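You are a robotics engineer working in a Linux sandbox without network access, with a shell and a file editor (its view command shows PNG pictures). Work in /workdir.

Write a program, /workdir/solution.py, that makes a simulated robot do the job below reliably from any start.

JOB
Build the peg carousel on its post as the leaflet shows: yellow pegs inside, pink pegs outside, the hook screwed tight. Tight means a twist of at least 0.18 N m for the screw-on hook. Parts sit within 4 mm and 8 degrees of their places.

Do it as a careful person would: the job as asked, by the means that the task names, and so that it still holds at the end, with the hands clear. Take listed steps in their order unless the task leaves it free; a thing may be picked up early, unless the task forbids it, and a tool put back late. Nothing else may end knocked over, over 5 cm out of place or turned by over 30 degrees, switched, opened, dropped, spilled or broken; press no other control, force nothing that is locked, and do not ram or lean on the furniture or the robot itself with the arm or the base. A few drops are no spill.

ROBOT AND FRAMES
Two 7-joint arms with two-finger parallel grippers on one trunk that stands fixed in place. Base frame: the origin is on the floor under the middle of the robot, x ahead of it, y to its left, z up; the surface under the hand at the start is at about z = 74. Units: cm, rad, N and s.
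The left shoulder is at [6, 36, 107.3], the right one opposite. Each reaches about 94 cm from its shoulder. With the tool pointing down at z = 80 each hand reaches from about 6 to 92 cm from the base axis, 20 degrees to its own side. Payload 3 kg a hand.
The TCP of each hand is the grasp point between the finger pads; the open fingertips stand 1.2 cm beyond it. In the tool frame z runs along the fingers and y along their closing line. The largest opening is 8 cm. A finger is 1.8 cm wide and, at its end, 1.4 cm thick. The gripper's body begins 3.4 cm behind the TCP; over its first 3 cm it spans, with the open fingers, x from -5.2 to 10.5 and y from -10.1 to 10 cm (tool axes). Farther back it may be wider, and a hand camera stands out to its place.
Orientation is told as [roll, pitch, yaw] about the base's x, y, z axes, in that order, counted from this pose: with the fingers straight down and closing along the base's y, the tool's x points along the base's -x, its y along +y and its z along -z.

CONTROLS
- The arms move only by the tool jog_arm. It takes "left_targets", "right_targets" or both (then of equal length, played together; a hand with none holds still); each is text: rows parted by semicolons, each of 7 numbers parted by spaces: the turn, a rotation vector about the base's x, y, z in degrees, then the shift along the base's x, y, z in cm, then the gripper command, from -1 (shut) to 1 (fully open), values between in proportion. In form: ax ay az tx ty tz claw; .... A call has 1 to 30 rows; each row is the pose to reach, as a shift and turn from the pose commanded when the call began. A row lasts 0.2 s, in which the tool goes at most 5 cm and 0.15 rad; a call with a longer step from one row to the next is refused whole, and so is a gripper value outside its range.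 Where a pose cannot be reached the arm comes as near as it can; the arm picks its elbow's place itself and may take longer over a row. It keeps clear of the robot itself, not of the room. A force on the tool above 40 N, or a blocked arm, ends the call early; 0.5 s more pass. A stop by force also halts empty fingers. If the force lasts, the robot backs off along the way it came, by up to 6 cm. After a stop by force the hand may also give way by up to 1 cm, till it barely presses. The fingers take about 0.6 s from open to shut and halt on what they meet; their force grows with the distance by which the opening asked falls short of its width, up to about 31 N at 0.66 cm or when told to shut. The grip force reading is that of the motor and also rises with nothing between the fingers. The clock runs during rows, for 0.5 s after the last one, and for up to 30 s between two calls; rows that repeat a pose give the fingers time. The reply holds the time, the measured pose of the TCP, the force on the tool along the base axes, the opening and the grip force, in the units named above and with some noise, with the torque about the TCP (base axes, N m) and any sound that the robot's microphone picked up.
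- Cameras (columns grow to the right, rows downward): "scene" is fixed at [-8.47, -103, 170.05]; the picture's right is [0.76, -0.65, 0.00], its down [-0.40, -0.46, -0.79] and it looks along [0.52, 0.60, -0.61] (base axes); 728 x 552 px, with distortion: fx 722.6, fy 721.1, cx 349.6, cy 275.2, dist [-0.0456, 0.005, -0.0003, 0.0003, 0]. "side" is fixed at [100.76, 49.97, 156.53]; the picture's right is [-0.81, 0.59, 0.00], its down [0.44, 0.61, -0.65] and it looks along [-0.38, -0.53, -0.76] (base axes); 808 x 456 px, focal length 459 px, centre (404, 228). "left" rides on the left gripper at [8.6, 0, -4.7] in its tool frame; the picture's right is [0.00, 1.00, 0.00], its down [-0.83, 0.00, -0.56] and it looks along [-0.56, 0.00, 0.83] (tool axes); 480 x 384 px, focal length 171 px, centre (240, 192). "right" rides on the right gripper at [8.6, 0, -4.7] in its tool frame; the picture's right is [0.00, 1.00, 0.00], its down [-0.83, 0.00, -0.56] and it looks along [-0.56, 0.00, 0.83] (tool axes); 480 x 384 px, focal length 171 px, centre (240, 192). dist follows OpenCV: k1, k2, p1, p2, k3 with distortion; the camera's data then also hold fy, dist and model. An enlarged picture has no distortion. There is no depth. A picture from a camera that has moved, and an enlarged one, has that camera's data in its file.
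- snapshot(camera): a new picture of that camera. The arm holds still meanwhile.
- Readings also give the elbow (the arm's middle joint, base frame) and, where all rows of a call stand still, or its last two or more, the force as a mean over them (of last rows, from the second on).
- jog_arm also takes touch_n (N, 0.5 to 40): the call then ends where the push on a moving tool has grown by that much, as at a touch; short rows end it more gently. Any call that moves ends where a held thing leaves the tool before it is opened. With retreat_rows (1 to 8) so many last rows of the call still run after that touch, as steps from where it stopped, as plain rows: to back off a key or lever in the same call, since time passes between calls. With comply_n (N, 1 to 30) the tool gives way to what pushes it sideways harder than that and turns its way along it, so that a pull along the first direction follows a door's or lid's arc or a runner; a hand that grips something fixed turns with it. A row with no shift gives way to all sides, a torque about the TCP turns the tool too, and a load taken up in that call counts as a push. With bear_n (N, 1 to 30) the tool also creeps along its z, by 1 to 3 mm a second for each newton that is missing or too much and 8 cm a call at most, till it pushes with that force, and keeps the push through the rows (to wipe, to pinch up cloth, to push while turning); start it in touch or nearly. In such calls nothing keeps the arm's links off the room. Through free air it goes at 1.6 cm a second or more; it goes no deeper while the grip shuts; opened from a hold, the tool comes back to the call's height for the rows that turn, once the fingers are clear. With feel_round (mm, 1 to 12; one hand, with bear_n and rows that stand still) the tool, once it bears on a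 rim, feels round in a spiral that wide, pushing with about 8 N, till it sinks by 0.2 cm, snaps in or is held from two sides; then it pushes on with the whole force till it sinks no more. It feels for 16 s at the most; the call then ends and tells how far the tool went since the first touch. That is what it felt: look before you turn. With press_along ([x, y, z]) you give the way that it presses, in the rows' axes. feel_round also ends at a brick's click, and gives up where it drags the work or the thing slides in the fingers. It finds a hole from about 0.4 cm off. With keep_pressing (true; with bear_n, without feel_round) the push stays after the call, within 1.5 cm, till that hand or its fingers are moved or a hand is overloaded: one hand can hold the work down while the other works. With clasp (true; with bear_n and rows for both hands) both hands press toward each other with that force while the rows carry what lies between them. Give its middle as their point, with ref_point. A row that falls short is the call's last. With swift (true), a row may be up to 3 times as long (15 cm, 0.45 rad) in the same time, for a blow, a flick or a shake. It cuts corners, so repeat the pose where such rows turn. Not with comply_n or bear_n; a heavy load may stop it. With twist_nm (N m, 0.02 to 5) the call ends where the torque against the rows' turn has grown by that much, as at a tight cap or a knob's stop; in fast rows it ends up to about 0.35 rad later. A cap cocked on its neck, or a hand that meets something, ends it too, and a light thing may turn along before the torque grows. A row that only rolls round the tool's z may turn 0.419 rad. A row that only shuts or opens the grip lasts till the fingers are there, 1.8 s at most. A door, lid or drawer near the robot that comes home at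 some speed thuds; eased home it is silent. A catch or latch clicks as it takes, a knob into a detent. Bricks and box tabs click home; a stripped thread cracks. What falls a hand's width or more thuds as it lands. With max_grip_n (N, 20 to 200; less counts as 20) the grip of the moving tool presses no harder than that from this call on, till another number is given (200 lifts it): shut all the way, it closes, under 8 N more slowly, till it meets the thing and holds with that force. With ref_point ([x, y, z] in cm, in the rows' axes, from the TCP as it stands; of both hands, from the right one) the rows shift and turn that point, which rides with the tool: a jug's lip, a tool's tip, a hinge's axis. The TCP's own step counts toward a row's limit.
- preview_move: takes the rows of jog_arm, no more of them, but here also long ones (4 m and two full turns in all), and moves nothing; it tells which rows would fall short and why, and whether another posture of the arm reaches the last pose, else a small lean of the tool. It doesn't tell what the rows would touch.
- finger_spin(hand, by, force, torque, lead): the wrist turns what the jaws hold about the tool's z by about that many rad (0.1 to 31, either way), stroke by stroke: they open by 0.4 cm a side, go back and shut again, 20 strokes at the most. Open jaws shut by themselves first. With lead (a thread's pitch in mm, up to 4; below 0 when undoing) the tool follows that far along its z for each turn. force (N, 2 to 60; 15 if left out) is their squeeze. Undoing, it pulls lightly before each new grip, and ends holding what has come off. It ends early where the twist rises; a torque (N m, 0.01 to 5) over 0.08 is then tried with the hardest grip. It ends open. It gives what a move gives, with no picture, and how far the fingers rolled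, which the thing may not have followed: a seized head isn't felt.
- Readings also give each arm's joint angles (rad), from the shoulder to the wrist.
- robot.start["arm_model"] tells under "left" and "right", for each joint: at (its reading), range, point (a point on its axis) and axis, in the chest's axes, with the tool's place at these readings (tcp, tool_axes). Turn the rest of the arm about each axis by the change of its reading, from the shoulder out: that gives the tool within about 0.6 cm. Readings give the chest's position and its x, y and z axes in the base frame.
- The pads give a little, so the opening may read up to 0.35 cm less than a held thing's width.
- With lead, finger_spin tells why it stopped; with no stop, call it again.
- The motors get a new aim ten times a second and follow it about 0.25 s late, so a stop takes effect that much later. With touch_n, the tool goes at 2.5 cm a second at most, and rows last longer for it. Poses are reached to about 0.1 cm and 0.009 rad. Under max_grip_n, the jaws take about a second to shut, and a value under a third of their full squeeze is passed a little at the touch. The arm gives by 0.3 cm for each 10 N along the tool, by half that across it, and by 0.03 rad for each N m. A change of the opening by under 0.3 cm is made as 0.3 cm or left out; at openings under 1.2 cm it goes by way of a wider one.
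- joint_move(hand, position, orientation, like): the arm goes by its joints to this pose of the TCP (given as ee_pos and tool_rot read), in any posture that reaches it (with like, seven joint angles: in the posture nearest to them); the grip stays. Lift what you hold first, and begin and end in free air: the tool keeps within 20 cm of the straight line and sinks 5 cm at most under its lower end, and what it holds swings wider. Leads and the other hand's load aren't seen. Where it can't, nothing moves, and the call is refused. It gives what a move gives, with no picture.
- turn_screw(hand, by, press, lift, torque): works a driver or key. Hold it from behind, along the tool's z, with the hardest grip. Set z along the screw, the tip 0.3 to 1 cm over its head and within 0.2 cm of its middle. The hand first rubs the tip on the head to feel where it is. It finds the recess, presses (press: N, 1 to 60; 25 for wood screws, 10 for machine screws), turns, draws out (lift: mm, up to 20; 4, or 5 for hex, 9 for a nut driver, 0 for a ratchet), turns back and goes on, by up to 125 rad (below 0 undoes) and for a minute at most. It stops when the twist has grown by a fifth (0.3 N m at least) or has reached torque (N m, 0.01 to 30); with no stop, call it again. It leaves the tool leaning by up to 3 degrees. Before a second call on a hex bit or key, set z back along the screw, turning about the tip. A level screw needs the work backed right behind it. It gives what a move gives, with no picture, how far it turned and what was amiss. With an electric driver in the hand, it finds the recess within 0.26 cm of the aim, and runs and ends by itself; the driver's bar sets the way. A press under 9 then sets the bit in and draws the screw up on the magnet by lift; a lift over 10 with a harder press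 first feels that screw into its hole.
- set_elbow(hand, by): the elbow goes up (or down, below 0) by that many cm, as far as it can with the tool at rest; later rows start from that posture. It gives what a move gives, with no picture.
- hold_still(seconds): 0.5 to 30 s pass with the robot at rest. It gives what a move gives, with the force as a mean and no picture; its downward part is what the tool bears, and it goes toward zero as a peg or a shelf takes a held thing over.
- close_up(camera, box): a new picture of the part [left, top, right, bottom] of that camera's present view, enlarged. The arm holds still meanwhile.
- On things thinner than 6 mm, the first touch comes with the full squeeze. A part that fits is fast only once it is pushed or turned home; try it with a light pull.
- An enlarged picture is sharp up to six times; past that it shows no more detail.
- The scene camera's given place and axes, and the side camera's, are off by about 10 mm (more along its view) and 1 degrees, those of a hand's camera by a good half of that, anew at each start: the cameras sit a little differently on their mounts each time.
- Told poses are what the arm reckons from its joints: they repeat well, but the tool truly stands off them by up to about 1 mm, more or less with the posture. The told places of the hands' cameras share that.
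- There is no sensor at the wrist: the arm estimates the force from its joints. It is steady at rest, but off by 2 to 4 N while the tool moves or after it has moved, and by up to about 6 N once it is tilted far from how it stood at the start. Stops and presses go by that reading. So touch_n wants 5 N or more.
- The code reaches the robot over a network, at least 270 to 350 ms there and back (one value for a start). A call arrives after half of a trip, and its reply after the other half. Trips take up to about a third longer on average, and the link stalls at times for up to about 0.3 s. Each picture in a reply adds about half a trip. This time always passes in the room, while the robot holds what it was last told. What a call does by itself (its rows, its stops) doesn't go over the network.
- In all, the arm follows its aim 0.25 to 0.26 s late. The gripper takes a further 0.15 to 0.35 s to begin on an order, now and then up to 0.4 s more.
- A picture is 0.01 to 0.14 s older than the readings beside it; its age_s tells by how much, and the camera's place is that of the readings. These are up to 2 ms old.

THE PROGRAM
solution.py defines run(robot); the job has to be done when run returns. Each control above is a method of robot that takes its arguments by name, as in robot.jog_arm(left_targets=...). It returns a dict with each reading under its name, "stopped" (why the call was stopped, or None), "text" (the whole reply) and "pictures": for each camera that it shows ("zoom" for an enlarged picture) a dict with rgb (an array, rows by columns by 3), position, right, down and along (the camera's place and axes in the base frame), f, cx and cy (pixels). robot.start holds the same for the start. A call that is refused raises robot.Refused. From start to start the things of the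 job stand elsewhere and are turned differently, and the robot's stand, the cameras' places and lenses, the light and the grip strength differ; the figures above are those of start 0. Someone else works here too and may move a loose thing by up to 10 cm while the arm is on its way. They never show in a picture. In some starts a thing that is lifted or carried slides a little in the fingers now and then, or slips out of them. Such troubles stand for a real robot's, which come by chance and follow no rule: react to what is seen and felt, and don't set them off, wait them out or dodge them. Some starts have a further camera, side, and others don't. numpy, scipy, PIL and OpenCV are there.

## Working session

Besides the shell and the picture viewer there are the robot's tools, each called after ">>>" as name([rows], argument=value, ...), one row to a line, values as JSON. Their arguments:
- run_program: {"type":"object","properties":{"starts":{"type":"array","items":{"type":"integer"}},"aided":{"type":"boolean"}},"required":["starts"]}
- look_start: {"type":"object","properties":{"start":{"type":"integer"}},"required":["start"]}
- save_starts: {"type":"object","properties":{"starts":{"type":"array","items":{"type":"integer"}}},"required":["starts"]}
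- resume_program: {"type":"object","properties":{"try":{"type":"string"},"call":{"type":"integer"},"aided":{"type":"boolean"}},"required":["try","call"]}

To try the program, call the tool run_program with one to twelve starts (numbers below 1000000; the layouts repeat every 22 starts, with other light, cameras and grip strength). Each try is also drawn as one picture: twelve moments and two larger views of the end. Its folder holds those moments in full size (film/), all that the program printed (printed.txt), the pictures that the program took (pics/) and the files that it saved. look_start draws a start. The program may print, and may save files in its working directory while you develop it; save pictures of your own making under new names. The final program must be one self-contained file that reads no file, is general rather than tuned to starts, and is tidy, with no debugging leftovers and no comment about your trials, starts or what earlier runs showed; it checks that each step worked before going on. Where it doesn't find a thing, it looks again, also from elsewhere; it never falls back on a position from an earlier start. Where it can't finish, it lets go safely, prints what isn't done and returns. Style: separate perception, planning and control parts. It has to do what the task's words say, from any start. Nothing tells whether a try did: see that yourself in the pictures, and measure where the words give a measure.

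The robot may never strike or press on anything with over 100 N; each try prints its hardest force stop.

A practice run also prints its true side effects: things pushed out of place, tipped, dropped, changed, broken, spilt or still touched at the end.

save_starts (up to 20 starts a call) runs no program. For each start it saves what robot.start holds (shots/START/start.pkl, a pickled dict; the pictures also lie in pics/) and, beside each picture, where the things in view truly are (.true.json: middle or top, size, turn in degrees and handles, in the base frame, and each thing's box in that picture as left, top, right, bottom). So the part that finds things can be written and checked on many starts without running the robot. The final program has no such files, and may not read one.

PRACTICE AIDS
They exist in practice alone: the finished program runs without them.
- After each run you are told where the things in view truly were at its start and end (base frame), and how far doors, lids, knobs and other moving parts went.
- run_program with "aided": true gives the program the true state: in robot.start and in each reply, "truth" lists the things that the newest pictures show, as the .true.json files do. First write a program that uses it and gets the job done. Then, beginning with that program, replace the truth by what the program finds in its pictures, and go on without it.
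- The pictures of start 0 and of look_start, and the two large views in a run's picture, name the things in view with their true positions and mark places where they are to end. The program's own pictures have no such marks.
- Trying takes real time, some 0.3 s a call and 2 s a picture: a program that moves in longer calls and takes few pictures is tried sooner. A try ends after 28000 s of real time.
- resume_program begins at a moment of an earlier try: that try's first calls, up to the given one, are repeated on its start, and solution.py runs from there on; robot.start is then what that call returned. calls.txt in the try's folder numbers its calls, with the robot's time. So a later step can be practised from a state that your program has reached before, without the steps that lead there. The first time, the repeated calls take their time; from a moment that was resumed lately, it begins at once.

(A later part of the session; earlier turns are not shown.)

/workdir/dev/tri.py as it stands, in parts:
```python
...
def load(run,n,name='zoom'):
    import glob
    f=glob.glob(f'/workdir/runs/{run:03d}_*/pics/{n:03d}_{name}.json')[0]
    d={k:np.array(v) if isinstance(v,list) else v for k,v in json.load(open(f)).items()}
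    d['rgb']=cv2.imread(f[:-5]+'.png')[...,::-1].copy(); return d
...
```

```bash
cd /workdir; cat src/c_fit.py src/e_kinematics.py src/g_control.py
```

```text
# ======================================================================================================================
# Perception, part 1: pictures, and the fitting of known shapes to their edges
# ======================================================================================================================

def ramp(values, low, high):
    return np.clip((values - low) / (high - low), 0, 1)


def sample(image, pixels):
    """The image at these (column, row) places; the first pixel spans 0 to 1."""
    flat = (pixels.reshape(-1, 2) - 0.5).astype(np.float32)
    count = len(flat)
    flat = np.vstack([flat, np.zeros((-count % 256 + 256, 2), np.float32)]).reshape(-1, 256, 2)
    values = cv2.remap(image, flat, None, cv2.INTER_LINEAR, borderMode=cv2.BORDER_REPLICATE)
    return values.reshape(-1, *image.shape[2:])[:count].reshape(pixels.shape[:-1] + image.shape[2:])


@dataclass
class Camera:
    """What has been learnt about a camera: how it truly sits on its mount, and its colour for the grey table."""
    correction: np.ndarray = field(default_factory=lambda: np.eye(4))
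    grey: np.ndarray = field(default_factory=lambda: np.full(3, 55.0))


class View:
    """One picture with its camera's place, and the robot's own parts that may hide things in it."""

    def __init__(self, picture, camera, blockers=()):
        axes = Rotation.from_matrix(np.column_stack([picture["right"], picture["down"], picture["along"]]))
        self.told = pose(picture["position"], axes.as_matrix())
        self.camera, self.blockers = camera, list(blockers)
        self.rgb = picture["rgb"]
        self.f, self.centre = float(picture["f"]), np.array([picture["cx"], picture["cy"]], float)
        self.size = np.array(self.rgb.shape[1::-1])
        self._cache = {}

    @property
    def at(self):
        return self.told @ self.camera.correction

    @property
    def eye(self):
        return self.at[:3, 3]

    def project(self, points):
        local = apply(inverse(self.at), points)
        depth = local[..., 2]
        return local[..., :2] / np.maximum(depth, 0.5)[..., None] * self.f + self.centre, depth

    def frames(self, points, margin=2):
        pixels, depth = self.project(points)
        return (depth > 1) & ((pixels > margin) & (pixels < self.size - margin)).all(-1)

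    def blocked(self, points, things=(), grow=0.1):
        """Whether the robot or one of these things lies between the camera and each point."""
        out = np.zeros(len(points), bool)
        for thing in (*self.blockers, *things):
            back = inverse(thing.at)
            out |= thing.shape.hides(apply(back, self.eye), apply(back, points), -grow, 0.99)
        return out

    def blurred(self, sigma):
        if sigma not in self._cache:
            self._cache[sigma] = cv2.GaussianBlur(self.rgb.astype(np.float32), (0, 0), sigma)
        return self._cache[sigma]

    def colour(self, name):
        """For each pixel, from 0 to 1, how well it shows the named colour."""
        if name not in self._cache:
            rgb = self.blurred(0.7) / self.camera.grey.astype(np.float32)
            total = rgb.sum(2) + 0.08
            red, green, blue = (rgb[..., i] / total for i in range(3))
            tint = np.maximum(np.abs(red - blue), np.abs(red - green))
            self._cache[name] = {
                "blue": lambda: ramp(blue - red, 0.08, 0.2),
                "pink": lambda: ramp(red - green, 0.06, 0.15) * ramp(blue - green, -0.05, 0.0),
                "yellow": lambda: ramp(green - blue, 0.16, 0.25),
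                "wood": lambda: ramp(red - blue, 0.09, 0.15) * ramp(green - blue, 0.2, 0.16) * ramp(green - blue, 0.02, 0.06),
                "white": lambda: ramp(tint, 0.13, 0.08) * ramp(total / 3 / self.table_shade(total / 3, tint), 1.3, 1.75),
                "grey": lambda: ramp(tint, 0.11, 0.07) * ramp(total / 3, 1.9, 1.6) * ramp(total / 3, 0.2, 0.3),
            }[name]().astype(np.float32)
        return self._cache[name]

    @staticmethod
    def table_shade(brightness, tint):
        """How bright the table is in this picture, which may lie in the robot's shadow."""
        neutral = brightness[(tint < 0.08) & (brightness > 0.25) & (brightness < 1.6)]
        return np.percentile(neutral, 50) if neutral.size > 500 else 1.0


@dataclass(eq=False)
class Thing:
    kind: str
    shape: Shape
    at: np.ndarray
    colour: str = None

    @property
    def middle(self):
        return apply(self.at, self.shape.middle)

    def moved(self, at):
        return Thing(self.kind, self.shape, at, self.colour)

    def skin(self):
        return apply(self.at, self.shape.skin)

    def distance(self, points):
        return self.shape.distance(apply(inverse(self.at), points))


@dataclass
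class Edges:
    """Edge points of a thing, and how far (cm, along `across`) the picture shows each edge from there."""
    index: np.ndarray
    points: np.ndarray
    across: np.ndarray
    offset: np.ndarray
    weight: np.ndarray
    length: np.ndarray
    pixel: np.ndarray


def measure_edges(thing, view, reach, others=()):
    """Looks for each visible edge of the thing in the picture, up to `reach` cm to either side."""
    shape = thing.shape
    index, across, contour = shape.visible_edges(apply(inverse(thing.at), view.eye))
    points, across = apply(thing.at, shape.points[index]), across @ thing.at[:3, :3].T
    keep = view.frames(points, 4)
    keep[keep] = ~view.blocked(points[keep], others)
    index, points, across, contour = index[keep], points[keep], across[keep], contour[keep]
    if len(index) < 5:
        return None
    tangents = shape.tangents[index] @ thing.at[:3, :3].T
    pixels = view.project(points)[0]
    along = (view.project(points + 0.01 * tangents)[0] - pixels) / 0.01
    outward = (view.project(points + 0.01 * across)[0] - pixels) / 0.01
    normal = unit(along)[:, ::-1] * (1, -1)
    scale = (normal * outward).sum(1)
    normal, scale = normal * np.sign(scale)[:, None], np.abs(scale) + 1e-6
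    span = np.maximum(reach * scale, 2.5)
    steps = np.linspace(-1, 1, 25) * span[:, None]
    stride = span / 12
    sigma = 0.7 * 2 ** int(np.clip(np.round(np.log2(np.median(stride) / 0.7)), 0, 3))
    line = pixels[:, None] + steps[..., None] * normal[:, None]
    aside = (along * shape.length[index, None] / 3)[:, None]
    half = (np.maximum(stride, 1.0)[:, None] * normal)[:, None]
    image = view.blurred(sigma)
    outer = sum(sample(image, line + half + k * aside) for k in (-1, 0, 1)) / 3
    inner = sum(sample(image, line - half + k * aside) for k in (-1, 0, 1)) / 3
    change = np.linalg.norm(outer - inner, axis=2)
    strength = change / (np.linalg.norm(outer + inner, axis=2) / 2 + 40)
    merit = np.sqrt(strength)
    if thing.colour:
        mask = view.colour(thing.colour)
        within, without = sample(mask, line - 1.7 * half), sample(mask, line + 1.7 * half)
        merit = merit * np.where(contour[:, None], 0.25 + 1.2 * np.maximum(within - without, 0),
                                 0.3 + 0.7 * np.maximum(within, without))
    peak = np.zeros(change.shape, bool)
    peak[:, 1:-1] = (change[:, 1:-1] >= change[:, :-2]) & (change[:, 1:-1] > change[:, 2:])
    best = np.argmax(peak * merit * np.exp(-1.2 * np.linspace(-1, 1, 25) ** 2), axis=1).clip(1, 23)
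    rows = np.arange(len(best))
    before, top, after = (change[rows, best + k] for k in (-1, 0, 1))
    fine = np.clip(0.5 * (before - after) / np.minimum(before - 2 * top + after, -1e-6), -0.5, 0.5)
    weight = peak[rows, best] * ramp(merit[rows, best], 0.13, 0.36)
    seen_length = shape.length[index] * np.linalg.norm(along, axis=1) / scale
    return Edges(index, points, across, (steps[rows, best] + fine * stride) / scale, weight, seen_length.clip(0, 1), 1 / scale)


def twisted(at, step, about):
    """The pose after a small shift and a small turn round a point."""
    return pose(about + step[:3]) @ turn(step[3:]) @ pose(-about) @ at


def looseness(shift, rise, tilt, spin):
    """How far a fit may move a thing: sideways and up (cm), tilted and turned about the vertical (rad)."""
    return np.array([shift, shift, rise, tilt, tilt, spin])


FREE = looseness(5, 5, 1, 1)
FLAT = looseness(5, 0.05, 0.002, 1)


def edge_weights(edges, reach):
    noise = 0.012 + 0.4 * edges.pixel
    band = np.maximum(0.6 * reach, 2.5 * noise)
    return edges.weight * edges.length / noise ** 2 / (1 + (2 * edges.offset / band) ** 2) ** 2


def fit(things, views, loose=FREE, reaches=(0.6, 0.4, 0.25, 0.15, 0.1), others=(), cameras=()):
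    """Moves the things till their edges lie on those in the pictures; the mounts of `cameras` are fitted too."""
    count = len(things)
    first = [thing.at.copy() for thing in things]
    spread = np.concatenate([np.tile(loose, count) if np.ndim(loose) == 1 else np.ravel(loose),
                             np.tile([0.5, 0.5, 0.6, 0.012, 0.012, 0.012], len(cameras))])
    slot = {id(camera): count + k for k, camera in enumerate(cameras)}
    for reach in np.repeat(reaches, 2):
        drift = [np.r_[thing.middle - apply(at, thing.shape.middle), rotvec(thing.at[:3, :3] @ at[:3, :3].T)]
                 for thing, at in zip(things, first)]
        drift += [np.r_[camera.correction[:3, 3], rotvec(camera.correction[:3, :3])] for camera in cameras]
        normal, pull = np.diag(spread ** -2.0), -np.concatenate(drift) / spread ** 2
        for (k, thing), view in itertools.product(enumerate(things), views):
            edges = measure_edges(thing, view, reach, [other for other in (*things, *others) if other is not thing])
            if edges is None:
                continue
            slope = np.zeros((len(edges.points), len(spread)))
            slope[:, 6 * k:6 * k + 6] = np.hstack([edges.across, np.cross(edges.points - thing.middle, edges.across)])
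            if id(view.camera) in slot:
                axes, at = view.at[:3, :3], 6 * slot[id(view.camera)]
                slope[:, at:at + 6] = -np.hstack([edges.across @ axes, np.cross(edges.points - view.eye, edges.across) @ axes])
            weights = edge_weights(edges, reach)
            normal += slope.T @ (slope * weights[:, None])
            pull += slope.T @ (weights * edges.offset)
        steps = np.linalg.solve(normal, pull).reshape(-1, 6)
        for thing, step in zip(things, steps):
            thing.at = twisted(thing.at, step, thing.middle)
        for camera, step in zip(cameras, steps[count:]):
            camera.correction = camera.correction @ pose(step[:3], rot(step[3:]))


def edge_agreement(thing, views, others=(), within=0.06):
    """The share of the thing's visible edges that the pictures show where they should be."""
    found = total = 0.0
    for view in views:
        edges = measure_edges(thing, view, 0.15, others)
        if edges is not None:
            found += (edges.length * np.minimum(2 * edges.weight, 1) * (np.abs(edges.offset) < within + edges.pixel)).sum()
            total += edges.length.sum()
    return found / total if total > 3 else 0.0


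# ======================================================================================================================
# Planning, part 1: the arms' postures, and the room that the robot needs
# ======================================================================================================================

def rotation_errors(targets, actual):
    return Rotation.from_matrix(targets @ actual.transpose(0, 2, 1)).as_rotvec()


class Chain:
    """One arm's kinematics, for many postures at a time."""
    EASY = np.array([0.0, 0.2, 0.0, 1.9, 0.0, 1.2, -0.78])
    STIFFNESS = np.array([0.05, 0.02, 0.3, 0.0, 0.12, 0.03, 0.02])
    STRAIGHT_ELBOW = 0.55

    def __init__(self, model, chest):
        self.zero = np.array(model["at"])
        self.low, self.high = np.array(model["range"]).T
        self.low[3] = max(self.low[3], self.STRAIGHT_ELBOW)
        self.points = apply(chest, model["point"])
        self.axes = unit(model["axis"]) @ chest[:3, :3].T
        self.tool = chest @ pose(model["tcp"], Rotation.from_matrix(np.transpose(model["tool_axes"])).as_matrix())
        self.cross = np.array([np.cross(np.eye(3), axis) for axis in self.axes])

    def forward(self, q):
        """Joint axes, points on them, and tool poses."""
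        change = np.atleast_2d(q) - self.zero
        axes, points = np.empty((2, len(change), 7, 3))
        link = np.tile(np.eye(4), (len(change), 1, 1))
        step = link.copy()
        for i, cross in enumerate(self.cross):
            axes[:, i] = link[:, :3, :3] @ self.axes[i]
            points[:, i] = link[:, :3, :3] @ self.points[i] + link[:, :3, 3]
            angle = change[:, i, None, None]
            step[:, :3, :3] = np.eye(3) + np.sin(angle) * cross + (1 - np.cos(angle)) * (cross @ cross)
            step[:, :3, 3] = self.points[i] - step[:, :3, :3] @ self.points[i]
            link = link @ step
        return axes, points, link @ self.tool

    def strain(self, q):
        """A cost for awkward postures and for nearness to the joints' limits, with its gradient."""
        low, high = np.maximum(self.low + 0.4 - q, 0), np.maximum(q - self.high + 0.4, 0)
        cost = (self.STIFFNESS * (q - self.EASY) ** 2 + 12 * (low ** 2 + high ** 2)).sum(-1)
        return cost, 2 * self.STIFFNESS * (q - self.EASY) + 24 * (high - low)

    def solve(self, targets, seeds, rounds=12, relax=0.0):
        """Postures near the seeds that reach the targets, and whether each does."""
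        q = np.array(seeds, float).reshape(-1, 7)
        targets = np.broadcast_to(targets, (len(q), 4, 4))
        for left in range(rounds, -1, -1):
            axes, points, tools = self.forward(q)
            error = np.hstack([(targets[:, :3, 3] - tools[:, :3, 3]) / 30, rotation_errors(targets[:, :3, :3], tools[:, :3, :3])])
            if not left:
                break
            slope = np.concatenate([np.cross(axes, tools[:, None, :3, 3] - points) / 30, axes], axis=2)
            wish = (-relax * (left > 4) * self.strain(q)[1]).clip(-0.15, 0.15)
            rest = error - np.einsum("nij,ni->nj", slope, wish)
            square = slope.transpose(0, 2, 1) @ slope + 1e-3 * np.eye(6)
            step = wish + (slope @ np.linalg.solve(square, rest[..., None]))[..., 0]
            q = (q + step / np.maximum(np.abs(step).max(1, keepdims=True) / 0.4, 1)).clip(self.low + 0.05, self.high - 0.05)
        return q, np.abs(error).max(1) < 0.005

    def best_postures(self, targets, near=None, nearness=0.15):
        """For each target the easiest posture and its cost, which is infinite where there is none."""
        targets = np.reshape(targets, (-1, 4, 4))
        seeds = [self.EASY + (swing, 0, -swing, 0, 0, 0, roll) for swing in (0, -0.9, 0.9) for roll in (-2, 0, 2)]
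        seeds = np.array(seeds + ([] if near is None else [near]))
        q, reached = self.solve(np.repeat(targets, len(seeds), axis=0), np.tile(seeds, (len(targets), 1)), 32, 0.5)
        cost = self.strain(q)[0] + (0 if near is None else nearness * np.abs(q - near).max(1))
        cost = np.where(reached, cost, np.inf).reshape(len(targets), -1)
        best = cost.argmin(1)
        rows = np.arange(len(targets))
        return q.reshape(len(targets), -1, 7)[rows, best], cost[rows, best]

    def follow(self, q, targets):
        """The postures along a series of near poses, starting from q; None where the arm can't follow."""
        out = []
        for target in targets:
            found, reached = self.solve(target, q, 9, 0.1)
            if not reached[0] or np.abs(found[0] - q).max() > 1.2:
                return None
            q = found[0]
            out.append(q)
        return np.array(out)

    def balls(self, q):
        """Middles and radii of balls that enclose the upper arm, the forearm and the wrist."""
        axes, points, _ = self.forward(q)
        shoulder, upper, elbow, wrist, flange = (points[:, i] for i in (1, 2, 3, 5, 6))
        beside = axes[:, 5] * 5
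        middles = [shoulder + share * (upper - shoulder) for share in (0.4, 0.7, 1.0)]
        middles += [elbow + share * (wrist - elbow) for share in (0, 0.17, 0.34, 0.5, 0.67, 0.84)]
        middles += [wrist, wrist + beside, wrist - beside, flange - 10.7 * unit(self.forward(q)[2][:, :3, 2])]
        return np.stack(middles, axis=1), np.array([8, 8, 9, 10, 9, 8, 8.5, 9.5, 9.5, 7, 7, 7, 7.5])


class BodyField:
    """Distances from the gripper's body, looked up in a grid."""
    LOW, HIGH, CELL, FAR = np.array([-10, -15, -29]), np.array([16, 15, 1.5]), 0.25, 4.0

    def __init__(self):
        xs, ys, zs = (np.arange(a, b + 0.01, self.CELL) for a, b in zip(self.LOW, self.HIGH))
        plane = np.stack(np.meshgrid(ys, zs, indexing="ij"), -1).reshape(-1, 2)
        slices = [GRIPPER_BODY.distance(np.column_stack([np.full(len(plane), x), plane])) for x in xs]
        self.grid = np.minimum(np.reshape(slices, (len(xs), len(ys), len(zs))), self.FAR).astype(np.float32)
        self.top = np.array(self.grid.shape) - 1

    def __call__(self, points):
        cell = ((points - self.LOW.astype(np.float32)) / np.float32(self.CELL) + np.float32(0.5)).astype(np.int32)
        return self.grid[tuple(cell[..., i].clip(0, self.top[i]) for i in range(3))]


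@lru_cache(None)
def body_field():
    return BodyField()


def in_tool_frames(tools, points):
    return (points.astype(np.float32) - tools[:, None, :3, 3].astype(np.float32)) @ tools[:, :3, :3].astype(np.float32)


def batches(tools, points):
    size = max(1, 400000 // max(len(points), 1))
    return [slice(start, start + size) for start in range(0, len(tools), size)]


def near_tools(tools, points, reach):
    places = tools[:, :3, 3]
    return points[((points > places.min(0) - reach) & (points < places.max(0) + reach)).all(1)]


def body_clearance(tools, points):
    """For each tool pose, how near the gripper's body comes to any of the points (4 cm at most)."""
    points = near_tools(tools, points, 30)
    if not len(points):
        return np.full(len(tools), BodyField.FAR)
    return np.concatenate([body_field()(in_tool_frames(tools[part], points)).min(1) for part in batches(tools, points)])


def finger_clearance(tools, openings, points):
    """For each tool pose, how near the fingers come to any of the points (3 cm at most)."""
    points = near_tools(tools, points, 10)
    openings = np.broadcast_to(openings, len(tools))
    out = np.full(len(tools), 3.0)
    for part in batches(tools, points) if len(points) else ():
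        local = in_tool_frames(tools[part], points)
        x, y, z = np.abs(local[..., 0]), np.abs(local[..., 1]) - openings[part, None].astype(np.float32) / 2, local[..., 2]
        thickness = np.minimum(1.42 + 0.34 * (FINGER_REACH - z), 2.56)
        outside = np.maximum(np.maximum(x - 0.95, np.maximum(-y, y - thickness)), np.maximum(z - FINGER_REACH, -3.4 - z))
        out[part] = np.minimum(outside.min(1), 3.0)
    return out


def lowest(tools, corners):
    """For each pose, the height of the lowest of these corners that ride with it."""
    return (tools[:, 2, :3] @ corners.T).min(1) + tools[:, 2, 3]


def fingertip_depth(tools, openings):
    """How far the fingers reach below the TCP."""
    up, half = tools[:, 2, :3], np.asarray(openings) / 2
    tip = np.abs(up[:, 0]) * 0.8 + np.abs(up[:, 1]) * (half + 1.42) - up[:, 2] * FINGER_REACH
    knuckle = np.abs(up[:, 0]) * 1.05 + np.abs(up[:, 1]) * (half + 2.56) + up[:, 2] * 2.15
    return np.maximum(tip, knuckle)


# ======================================================================================================================
# Control: the calls to the robot
# ======================================================================================================================

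class Trouble(Exception):
    """A step went wrong; it may be tried again."""


class Rig:
    """The robot's controls, in terms of poses."""
    SHUT = -1.0

    def __init__(self, robot):
        self.robot = robot
        self.reading = robot.start
        chest = pose(self.reading["chest position"], np.transpose(self.reading["chest axes"]))
        self.chains = {hand: Chain(self.reading["arm_model"][hand], chest) for hand in HANDS}
        self.cameras = {hand: Camera() for hand in HANDS}
        self.claws = {hand: self.claw_for(self.opening(hand)) for hand in HANDS}

    @staticmethod
    def claw_for(opening):
        return float(np.clip(2 * opening / MAX_OPENING - 1, -1, 1))

    def tool(self, hand):
        axes = Rotation.from_euler("xyz", self.reading[f"{hand}_tool_rot"]).as_matrix() @ FINGERS_DOWN
        return pose(self.reading[f"{hand}_ee_pos"], axes)

    def joints(self, hand):
        return np.array(self.reading[f"{hand}_joint angles"])

    def opening(self, hand):
        return self.reading[f"{hand}_opening"]

    def force(self, hand):
        return np.array(self.reading[f"{hand}_wrist_force"])

    def gripper(self, hand, with_camera=True):
        return Thing("gripper", gripper_shape(self.opening(hand), with_camera), self.tool(hand))

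    @property
    def stopped(self):
        return self.reading["stopped"]

    def call(self, name, **given):
        try:
            self.reading = getattr(self.robot, name)(**given)
        except self.robot.Refused as refusal:
            raise Trouble(f"{name} was refused: {refusal}") from None

    def glide(self, hand, *targets, step=3.5, swing=0.13, **options):
        """Straight on through these tool poses. Tells whether the tool got to the last one."""
        path, last = [], self.tool(hand)
        for target in targets:
            far, angle = gap(last, target)
            count = int(max(1, np.ceil(far / step), np.ceil(angle / swing)))
            path += [blend(last, target, (k + 1) / count) for k in range(count)]
            last = target
        for first in range(0, len(path), 30):
            start = self.tool(hand)
            rows = [(*np.degrees(rotvec(at[:3, :3] @ start[:3, :3].T)), *(at[:3, 3] - start[:3, 3]), self.claws[hand])
                    for at in path[first:first + 30]]
            self.jog(hand, rows, **options)
            if self.stopped:
                return False
        far, angle = gap(self.tool(hand), last)
        return far < 0.4 and angle < 0.03

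    def jog(self, hand, rows, **options):
        text = "; ".join(" ".join(f"{value:.3f}" for value in row) for row in rows)
        self.call("jog_arm", **{f"{hand}_targets": text}, **options)

    def swing(self, hand, target, posture):
        """By the joints to a tool pose. Tells whether the tool got there."""
        angles = Rotation.from_matrix(target[:3, :3] @ FINGERS_DOWN).as_euler("xyz")
        self.call("joint_move", hand=hand, position=target[:3, 3].tolist(), orientation=angles.tolist(), like=posture.tolist())
        far, angle = gap(self.tool(hand), target)
        return not self.stopped and far < 0.5 and angle < 0.04

    def set_opening(self, hand, opening):
        self.claws[hand] = self.claw_for(opening)
        self.jog(hand, [(0, 0, 0, 0, 0, 0, self.claws[hand])] * 2)

    def shut(self, hand):
        """Grips with full force and gives the opening that is left."""
        self.set_opening(hand, 0)
        return self.opening(hand)

    def view(self, hand, point=None, radius=None):
        """A picture from the hand's camera: the whole view, or the ball of that radius round a point enlarged."""
        if point is None:
            picture = self.robot.snapshot(camera=hand)["pictures"][hand]
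        else:
            picture = self.robot.close_up(camera=hand, box=self.zoom_box(hand, point, radius))["pictures"]["zoom"]
        return View(picture, self.cameras[hand], [self.gripper(hand, False), self.gripper(OTHER[hand])])

    def zoom_box(self, hand, point, radius):
        lens = self.robot.start["pictures"][hand]
        size = np.array(lens["rgb"].shape[1::-1])
        local = apply(inverse(self.tool(hand) @ CAMERA_MOUNT @ self.cameras[hand].correction), point)
        depth = max(local[2], 1.0)
        middle = local[:2] / depth * lens["f"] + (lens["cx"], lens["cy"])
        half = size / 2 * np.clip(2 * radius * lens["f"] * np.linalg.norm(local) / depth ** 2 / size[1], 1 / 6, 1)
        middle = np.clip(middle, half, size - half)
        return [int(round(value)) for value in (*(middle - half), *(middle + half))]
```

```bash
cd /workdir; cat solution.py dev/head.py dev/mont.py dev/tri.py dev/measure.py; ls runs runs/007_start0/pics shots/0 shots/0/pics
```

```text
exec(open('/workdir/dev/head.py').read())
def eye_pose(eye,pitch,yaw):
    R=rot(Z*yaw)@rot(Y*pitch)@FINGERS_DOWN
    return pose(np.array(eye)-R@CAMERA_MOUNT[:3,3],R)
def run(robot):
    rig=Rig(robot); log=[]
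    def go(h,T):
        t=time.time(); q,c=rig.chains[h].best_postures(T,rig.joints(h)); t1=time.time()-t
        t0=rig.reading['t']; dq=np.abs(q[0]-rig.joints(h)).max()
        ok=rig.swing(h,T,q[0]); print(h,ok,c,q[0],rig.joints(h)-q[0],'%.2f'%t1,'dq %.2f dt %.1f'%(dq,rig.reading['t']-t0))
    go('right',eye_pose((36,-45,114),.3,0))
    for e,p in(((40,5,113),.3),((66,5,113),.15),((66,30,113),.15),((38,32,113),.3)):
        go('left',eye_pose(e,p,0)); rig.view('left')
    go('left',eye_pose((32,40,116),.0,0))
    for e,p in(((40,-20,113),.3),((64,-20,113),.15),((66,-48,113),.15),((38,-48,113),.3)):
        go('right',eye_pose(e,p,0)); rig.view('right')
import sys,pickle,time,os
sys.path.insert(0,'/workdir/dev')
import glob as _g
for _f in sorted(_g.glob('/workdir/src/*.py')): exec(compile(open(_f).read(),_f,'exec'))
np.set_printoptions(precision=2,suppress=True,linewidth=200)
import sys,cv2,numpy as np,os
def mont(files,out,cols=4,size=None):
    ims=[]
    for f in files:
        im=cv2.imread(f) if isinstance(f,str) else f.copy()
        if size: im=cv2.resize(im,size,interpolation=cv2.INTER_AREA)
        if isinstance(f,str): cv2.putText(im,os.path.basename(f)[:-4],(4,14),0,0.5,(0,255,0),1)
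        ims.append(im)
    H=max(i.shape[0] for i in ims); W=max(i.shape[1] for i in ims)
    rows=(len(ims)+cols-1)//cols; M=np.zeros((rows*H,cols*W,3),np.uint8)
    for k,i in enumerate(ims): M[k//cols*H:k//cols*H+i.shape[0],k%cols*W:k%cols*W+i.shape[1]]=i
    cv2.imwrite(out,M)
if __name__=='__main__':
    mont(sys.argv[3:],sys.argv[1],int(sys.argv[2]))
import json,numpy as np,cv2
def load(run,n,name='zoom'):
    import glob
    f=glob.glob(f'/workdir/runs/{run:03d}_*/pics/{n:03d}_{name}.json')[0]
    d={k:np.array(v) if isinstance(v,list) else v for k,v in json.load(open(f)).items()}
    d['rgb']=cv2.imread(f[:-5]+'.png')[...,::-1].copy(); return d
def ray(d,u,v):
    r=d['along']+d['right']*(u-d['cx'])/d['f']+d['down']*(v-d['cy'])/d['f']; return d['position'],r/np.linalg.norm(r)
def tri(obs):
    A=np.zeros((3,3));b=np.zeros(3)
    for d,u,v in obs:
        o,r=ray(d,u,v);P=np.eye(3)-np.outer(r,r);A+=P;b+=P@o
    return np.linalg.solve(A,b)
def onz(d,u,v,z):
    o,r=ray(d,u,v); return o+r*(z-o[2])/r[2]
import sys; sys.path.insert(0,'/workdir/dev')
for f in('a_geometry','c_fit'): exec(open(f'/workdir/src/{f}.py').read())
from tri import load
from mont import mont
np.set_printoptions(precision=3,suppress=True,linewidth=200)
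_p=pieces; _mem={'on':None,'list':None,'i':0}
def pieces(length,spacing):
    if _mem['on']=='use':
        _mem['i']+=1; return _mem['list'][_mem['i']-1]
    r=_p(length,spacing)
    if _mem['on']=='rec': _mem['list'].append(r)
    return r
def arm(L=12.45,w=1.35,t=1.3,bx=1.05,by=.92,h=2.8,sx=.6,sy=.5,h1=5.45,h2=10.75,r=.85):
    return Shape([box((bx,L),(-w,w),(0,t)),box((-bx,bx),(-by,by),(0,h))],[rim(SQUARE*(sx,sy),0,0,h),rim(polygon(20)*r,h1,0,t),rim(polygon(20)*r,h2,0,t)])
def hub(R=5.1,z0=2.4,z1=2.9,pr=3.6,px=.57,py=.47,pz=5.5,pc=5.15,tx=.42,ty=.33,br=1.2,bz=5.7,sr=.8,sz=7.15,st=.62):
    pins=[Solid(SQUARE,[(z1,px,py),(pc,px,py),(pz,tx,ty)],turn(Z*k*np.pi/3)@pose((pr,0,0))) for k in range(6)]
    return Shape([lathe([(z0,R),(z1,R)],48),lathe([(z1,br),(bz,br)]),lathe([(bz,sr),(sz,sr),(7.4,st)]),*pins])
def peg(hr=1.1,hz=1.35,hc=.2,ht=.92,sr=.78,sz=3.05,cw=.65,ct=.45,cz=6.0,tw=.3,tt=.45):
    return Shape([lathe([(-hz,hr),(-hc,hr),(0,ht)]),lathe([(-sz,sr),(-hz,sr)]),Solid(SQUARE,[(-6.9,tw,tt),(-cz,cw,ct),(-sz,cw,ct)])])
def post(b=3.8,t=1.0,r=1.4,H=9.0,hr=.92,hz=1.7,hh=1.95,ht=.7,tx=1.1,ty=6.0,tz=.25):
    return Shape([box((-b,b),(-b,b),(0,t)),box((-tx,tx),(-ty,ty),(0,tz)),lathe([(t,r),(H,r)]),lathe([(H,hr),(H+hz,hr),(H+hh,ht)],6)])
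def hook(R=2.9,t=.45,cr=1.45,cz=2.15,ch=2.35,ct=1.25,sr=.4,sz=3.4,rz=5.2,rr=1.5,rx=0,tr=.45,a0=-1.3,a1=3.2):
    an=np.linspace(a0,a1,11); P=np.column_stack([rx+rr*np.cos(an),0*an,rz+rr*np.sin(an)])
    P=np.vstack([(0,0,sz),P])
    return Shape([lathe([(0,R),(t,R)],40),lathe([(t,cr),(cz,cr),(ch,ct)])],soft=[rod((0,0,ch),(0,0,sz),sr),*[rod(a,b,tr) for a,b in zip(P,P[1:])]])
def rack(a=9.4,b=6.9,H=6.5,t=.8,px=4.7,py=4.7,r=.9,w=.6,f=.5):
    return Shape([box((-a,a),(-b,b),(H-t,H)),box((-a,a),(-b,b),(0,f)),box((-a,-a+w),(-b,b),(f,H-t)),box((a-w,a),(-b,b),(f,H-t))],[rim(polygon(16)*r,i*px,j*py,H) for i in(-1.5,-.5,.5,1.5) for j in(-1,0,1)],0.4)
def draw(view,things,others=()):
    im=view.rgb[...,::-1].copy()
    for t in things:
        e=measure_edges(t,view,0.15,[o for o in (*things,*others) if o is not t])
        if e is None: continue
        for p,w,o in zip(view.project(e.points)[0],e.weight,e.offset):
            cv2.circle(im,(int((p[0]-.5)*16),int((p[1]-.5)*16)),14,(0,255,0) if w>.2 and abs(o)<.05 else (0,0,255),-1,cv2.LINE_AA,4)
    return im
import inspect
class Par:
    def __init__(s,fn,colour,ats,views,loose,fixed=(),**kw):
        s.fn=fn; s.d={k:v.default for k,v in inspect.signature(fn).parameters.items()}; s.d.update(kw); s.d0=dict(s.d)
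        s.free=[k for k in s.d if k not in fixed]; s.views=views; s.loose=loose
        s.build(); s.things=[Thing(fn.__name__,s.shape,a,colour) for a in ats]; s.first=[a.copy() for a in ats]
    def build(s):
        _mem.update(on='rec',list=[]); s.shape=s.fn(**s.d); s.J=[]
        for k in s.free:
            _mem.update(on='use',i=0); s.J.append((s.fn(**{**s.d,k:s.d[k]+1e-3}).points-s.shape.points)/1e-3)
        _mem['on']=None; s.J=np.array(s.J)
        for t in getattr(s,'things',[]): t.shape=s.shape
def solve(pars,cams,reaches,dims=True,jitter=0.03):
    for reach in reaches:
        n=6*len(cams); offs=[]
        for p in pars: offs.append(n); n+=len(p.free)+6*len(p.things)
        views=list({id(v):v for p in pars for v in p.views}.values()); vo={id(v):n+3*i for i,v in enumerate(views)}; n+=3*len(views)
        N=np.zeros((n,n)); b=np.zeros(n)
        for i,c in enumerate(cams):
            sp=np.array([.5,.5,.5,.012,.012,.012]); N[range(6*i,6*i+6),range(6*i,6*i+6)]+=sp**-2.; b[6*i:6*i+6]-=np.r_[c.correction[:3,3],rotvec(c.correction[:3,:3])]/sp**2
        for v in views:
            if not hasattr(v,'j'): v.j=np.zeros(3)
            o=vo[id(v)]; N[range(o,o+3),range(o,o+3)]+=jitter**-2; b[o:o+3]-=v.j/jitter**2
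        for p,o in zip(pars,offs):
            m=len(p.free); sd=.3 if dims else 1e-4
            N[range(o,o+m),range(o,o+m)]+=sd**-2
            if dims: b[o:o+m]-=np.array([p.d[k]-p.d0[k] for k in p.free])/sd**2
            for k,(t,a) in enumerate(zip(p.things,p.first)):
                q=o+m+6*k; N[range(q,q+6),range(q,q+6)]+=p.loose**-2.; b[q:q+6]-=np.r_[t.at[:3,3]-a[:3,3],rotvec(t.at[:3,:3]@a[:3,:3].T)]/p.loose**2
                for v in p.views:
                    e=measure_edges(t,v,reach)
                    if e is None: continue
                    S=np.zeros((len(e.points),n)); S[:,q:q+6]=np.hstack([e.across,np.cross(e.points-t.at[:3,3],e.across)])
                    if m: S[:,o:o+m]=np.einsum('kij,ij->ik',p.J[:,e.index],e.across@t.at[:3,:3])
                    i=[id(c) for c in cams].index(id(v.camera)); A=v.at[:3,:3]
                    S[:,6*i:6*i+6]=-np.hstack([e.across@A,np.cross(e.points-v.eye,e.across)@A]); S[:,vo[id(v)]:vo[id(v)]+3]=-e.across
                    w=edge_weights(e,reach); N+=S.T@(S*w[:,None]); b+=S.T@(w*e.offset)
        x=np.linalg.solve(N,b)
        for i,c in enumerate(cams): c.correction=c.correction@pose(x[6*i:6*i+3],rot(x[6*i+3:6*i+6]))
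        for v in views: d=x[vo[id(v)]:vo[id(v)]+3]; v.j+=d; v.told=shifted(v.told,d)
        for p,o in zip(pars,offs):
            for i,k in enumerate(p.free): p.d[k]+=x[o+i]
            for k,t in enumerate(p.things): q=o+len(p.free)+6*k; t.at=twisted(t.at,x[q:q+6],t.at[:3,3])
            if dims: p.build()
def report(pars,cams):
    for c in cams: print('cam',c.correction[:3,3],np.degrees(rotvec(c.correction[:3,:3])))
    for p in pars:
        print(p.fn.__name__,', '.join(f'{k}={v:.3f}' for k,v in p.d.items()))
        for t in p.things: print('   ',t.at[:3,3],t.middle,'z',t.at[:3,2],'yaw %.1f'%np.degrees(yaw_of(t.at)),'agree %.2f'%edge_agreement(t,p.views))
if __name__=='__main__':
    cl,cr=Camera(grey=np.array([56.,56,53])),Camera(grey=np.array([58.,56,52]))
    V=lambda c,*ns:[View(load(6,n),c) for n in ns]
    flat=looseness(3,.005,.001,1)
    A=Par(arm,'blue',[pose((50.6,-37.9,74),rot(Z*np.radians(88)))@pose((5.7,0,0))@turn(Z*np.pi)],V(cr,128,133,138),flat)
    P=Par(post,None,[pose((63.6,-15.5,74))],V(cr,88,89,94,95,100,101),flat)
    K=Par(hook,'white',[pose((50.9,-22.4,76.9),frame((-1,0.04,-.12),(0,0,1)))],V(cr,107,112,118,122),FREE)
    H=Par(hub,'white',[pose((46,14.9,74),rot(Z*np.radians(-71)))],V(cl,36,41,47,52),flat)
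    pars=[A,H]; cams=[cl,cr]
    solve(pars,cams,[1.2,1.2,1,.8,.6,.6,.4,.4],dims=False); report(pars,cams)
    pars=[A,H,P,K]
    solve(pars,cams,[.8,.6,.6,.4,.4],dims=False)
    solve(pars,cams,[.5,.4,.4,.3,.3,.2,.2,.15,.15,.1,.1,.1]); report(pars,cams)
    ims=[draw(v,p.things) for p in pars for v in p.views]
    mont(ims[:7]+ims[7:13:2]+ims[13:15],'/workdir/dev/m.png',4)
runs:
003_start0
004_start0
005_start0
006_start0
007_start0
007_start20
007_start3

runs/007_start0/pics:
000_left.json
000_left.png
000_right.json
000_right.png
000_scene.json
000_scene.png
000_side.json
000_side.png
003_left.json
003_left.png
006_left.json
006_left.png
008_left.json
008_left.png
011_left.json
011_left.png
014_right.json
014_right.png
017_right.json
017_right.png
019_right.json
019_right.png
022_right.json
022_right.png

shots/0:
pics
start.pkl

shots/0/pics:
000_left.json
000_left.png
000_left.true.json
000_right.json
000_right.png
000_right.true.json
000_scene.json
000_scene.png
000_scene.true.json
000_side.json
000_side.png
000_side.true.json
```

View /workdir/start0/pics/000_scene.png

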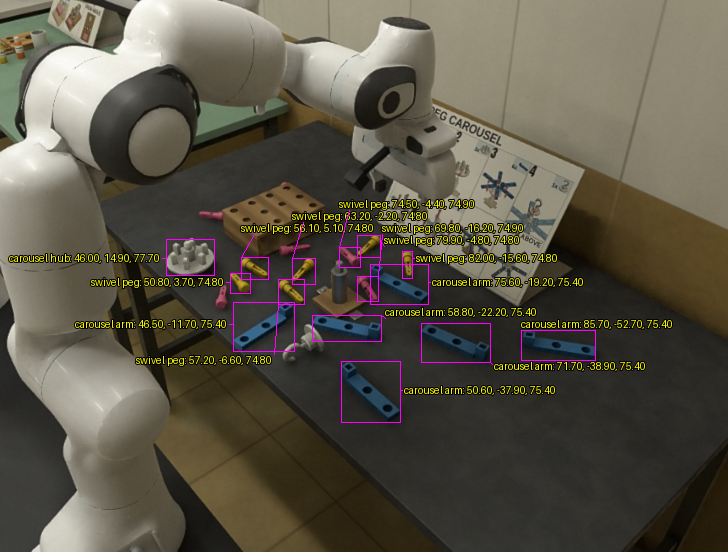

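View /workdir/dev/m.png

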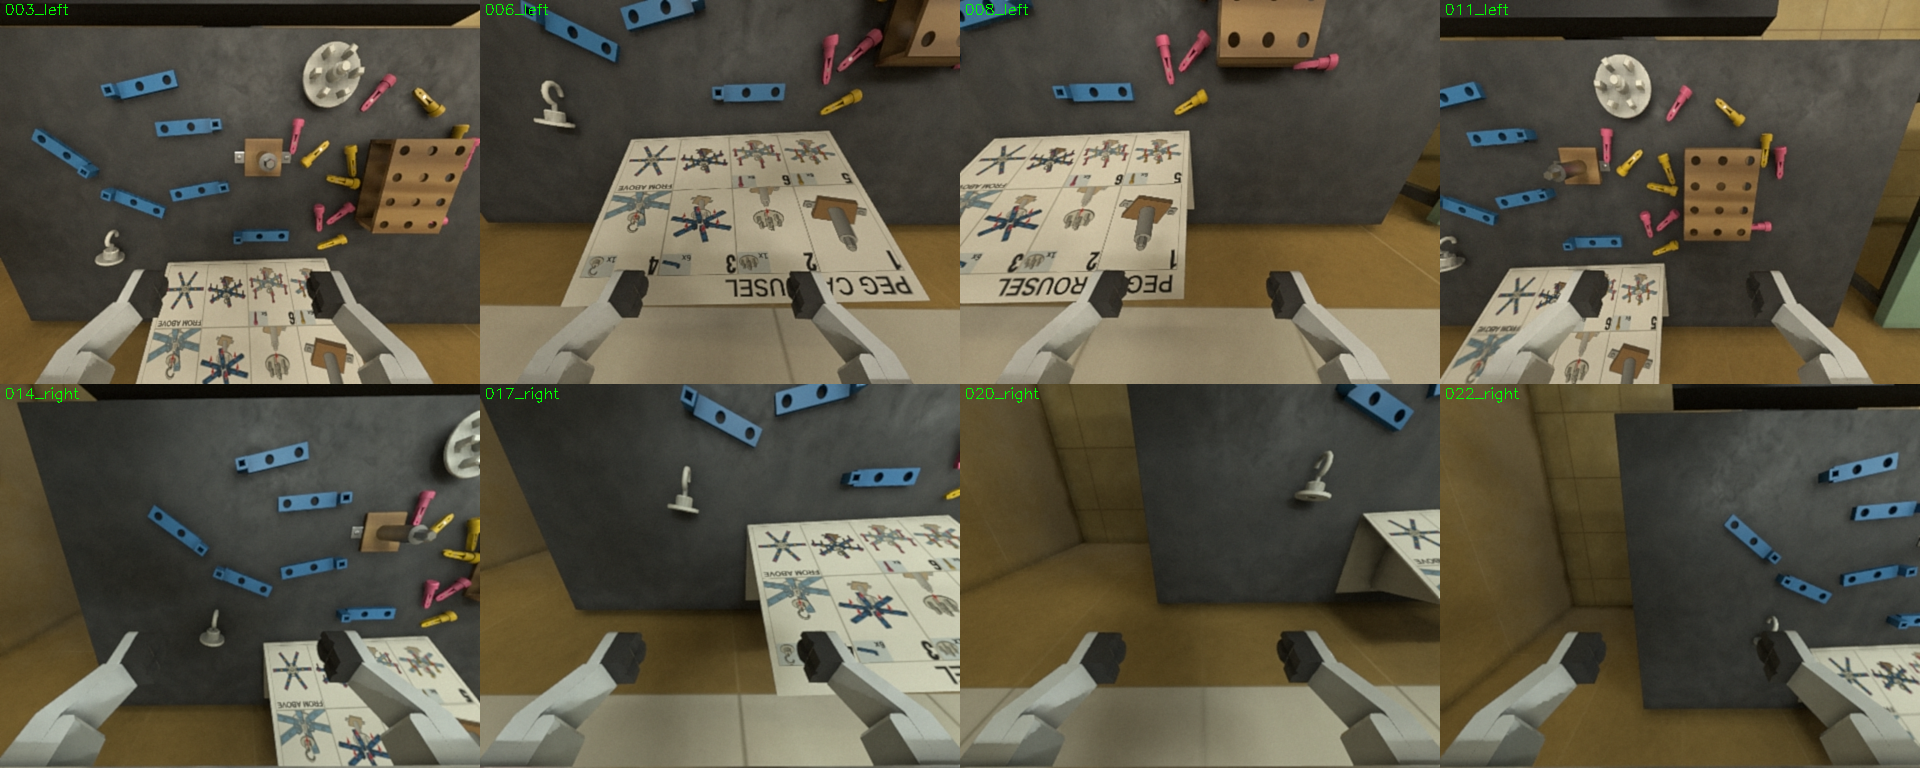

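```bash
cd /workdir; python3 - <<'E'
import json
d=json.load(open('shots/0/pics/000_scene.true.json'))
for t in (d if isinstance(d,list) else d['things']): print({k:v for k,v in t.items() if k!='box'})
E
cat dev/m2.py | head -30; sed -n 1,12p runs/007_start0/calls.txt | cut -c1-250
```

```text
{'name': 'carousel hub', 'centre': [46.0, 14.9, 77.7], 'size': [10.2, 10.2, 7.4], 'yaw': -71.0, 'tilt': 0, 'foot_top_z': [74.0, 81.4]}
{'name': 'carousel arm', 'centre': [58.8, -22.2, 75.4], 'size': [13.5, 2.7, 2.8], 'yaw': 120.0, 'tilt': 0, 'foot_top_z': [74.0, 76.8]}
{'name': 'carousel arm', 'centre': [50.6, -37.9, 75.4], 'size': [13.5, 2.7, 2.8], 'yaw': -92.0, 'tilt': 0, 'foot_top_z': [74.0, 76.8]}
{'name': 'carousel arm', 'centre': [75.6, -19.2, 75.4], 'size': [13.5, 2.7, 2.8], 'yaw': -79.0, 'tilt': 0, 'foot_top_z': [74.0, 76.8]}
{'name': 'carousel arm', 'centre': [85.7, -52.7, 75.4], 'size': [13.5, 2.7, 2.8], 'yaw': -55.0, 'tilt': 0, 'foot_top_z': [74.0, 76.8]}
{'name': 'carousel arm', 'centre': [71.7, -38.9, 75.4], 'size': [13.5, 2.7, 2.8], 'yaw': 104.0, 'tilt': 0, 'foot_top_z': [74.0, 76.8]}
{'name': 'carousel arm', 'centre': [46.5, -11.7, 75.4], 'size': [13.5, 2.7, 2.8], 'yaw': -175.0, 'tilt': 0, 'foot_top_z': [74.0, 76.8]}
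{'name': 'swivel peg', 'centre': [50.8, 3.7, 74.8], 'size': [2.2, 2.2, 6.9], 'yaw': -8.0, 'tilt': 83, 'foot_top_z': [73.4, 76.3]}
{'name': 'swivel peg', 'centre': [56.1, 5.1, 74.8], 'size': [2.2, 2.2, 6.9], 'yaw': -170.0, 'tilt': 83, 'foot_top_z': [73.4, 76.3]}
{'name': 'swivel peg', 'centre': [63.2, -2.2, 74.8], 'size': [2.2, 2.2, 6.9], 'yaw': 109.0, 'tilt': 83, 'foot_top_z': [73.4, 76.3]}
{'name': 'swivel peg', 'centre': [57.2, -6.6, 74.8], 'size': [2.2, 2.2, 6.9], 'yaw': -180.0, 'tilt': 83, 'foot_top_z': [73.4, 76.3]}
{'name': 'swivel peg', 'centre': [79.9, -4.8, 74.8], 'size': [2.2, 2.2, 6.9], 'yaw': 101.0, 'tilt': 83, 'foot_top_z': [73.4, 76.3]}
{'name': 'swivel peg', 'centre': [82.0, -15.6, 74.8], 'size': [2.2, 2.2, 6.9], 'yaw': 140.0, 'tilt': 83, 'foot_top_z': [73.4, 76.3]}
{'name': 'swivel peg', 'centre': [74.5, -4.4, 74.9], 'size': [2.2, 2.2, 6.9], 'yaw': 5.0, 'tilt': 85, 'foot_top_z': [73.3, 76.5]}
{'name': 'swivel peg', 'centre': [79.8, 25.9, 74.8], 'size': [2.2, 2.2, 6.9], 'yaw': 148.0, 'tilt': 83, 'foot_top_z': [73.4, 76.3]}
{'name': 'swivel peg', 'centre': [69.8, -16.2, 74.9], 'size': [2.2, 2.2, 6.9], 'yaw': -33.0, 'tilt': 85, 'foot_top_z': [73.3, 76.5]}
import sys; sys.path.insert(0,'/workdir/dev')
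from measure import *
cl=Camera(pose((-0.466,0.091,-0.272),rot(np.radians([0.081,-0.16,0.334]))),np.array([56.,56,53]))
cr=Camera(pose((0.438,-0.457,-0.901),rot(np.radians([0.288,0.566,0.2]))),np.array([58.,56,52]))
def ortho(n,yaw,axis,off,out):
    v=View(load(6,n),cl); T=pose((55,-20,110),rot(Z*yaw)@FINGERS_DOWN)
    s=np.arange(-12,12,0.04); z=np.arange(-22,3,0.04); S,Zz=np.meshgrid(s,z)
    P=np.stack([S,0*S+off,Zz] if axis==0 else [0*S+off,S,Zz],-1)
    im=sample(v.rgb,v.project(apply(T,P))[0])[...,::-1].copy()
    for a in range(-12,12,2):
        u=int((a+12)/.04); cv2.line(im,(u,0),(u,im.shape[0]),(0,255,0) if a==0 else (0,150,0),1); cv2.putText(im,str(a),(u+2,12),0,.4,(0,0,255))
    for a in range(-22,3,2):
        u=int((a+22)/.04); cv2.line(im,(0,u),(im.shape[1],u),(0,255,0) if a==0 else (0,150,0),1); cv2.putText(im,str(a),(2,u-2),0,.4,(0,0,255))
    return im
mont([ortho(7,0,0,0,0),ortho(21,np.pi/2,1,0,0),ortho(26,np.pi,0,0,0)],'/workdir/dev/m.png',3)
def onplane(n,u,v_,yaw,axis,off):
    v=View(load(6,n),cl); T=pose((55,-20,110),rot(Z*yaw)@FINGERS_DOWN); C=inverse(T)@v.at
    r=C[:3,:3]@np.r_[(np.array([u,v_])-v.centre)/v.f,1]; o=C[:3,3]; return o+r*(off-o[axis])/r[axis]
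print('finger yz',[onplane(22,u-1440,v-384,np.pi/2,0,-0.9)[1:] for u,v in((1620,469),(1663,470),(1663,534),(1620,525),(1590,580),(1590,616),(1631,616),(1631,590),(1722,470),(1767,469),(1798,580))])
print('box',[onplane(22,u-1440,v-384,np.pi/2,0,-5.2)[1:] for u,v in((1643,645),(1749,643))],[onplane(21,u-960,v-384,np.pi/2,0,-5.2)[1:] for u,v in((1183,569),)])
print('box xz',[onplane(8,u-480,v,0,1,1.5)[::2] for u,v in((823,267),(887,267),(884,375),(821,375))])
print('palm xz',[onplane(8,u-480,v,0,1,9.5)[::2] for u,v in((675,205),(800,205),(668,260),(807,260),(808,380))])
print('palm xz',[onplane(7,u,v,0,1,9.)[::2] for u,v in((217,200),(284,200),(219,235),(280,235))])
print('finger xz',[onplane(8,u-480,v,0,1,5.4)[::2] for u,v in((703,50),(768,50),(735,38))],[onplane(8,u-480,v,0,1,6.5)[::2] for u,v in((699,200),(775,200))])
1 1.8 s joint_move
2 4.0 s joint_move
3 4.3 s snapshot
4 8.2 s joint_move
5 8.6 s snapshot
6 11.8 s joint_move
7 12.2 s snapshot
8 15.3 s joint_move
9 15.7 s snapshot
10 17.5 s joint_move
11 19.3 s joint_move
12 19.6 s snapshot
```

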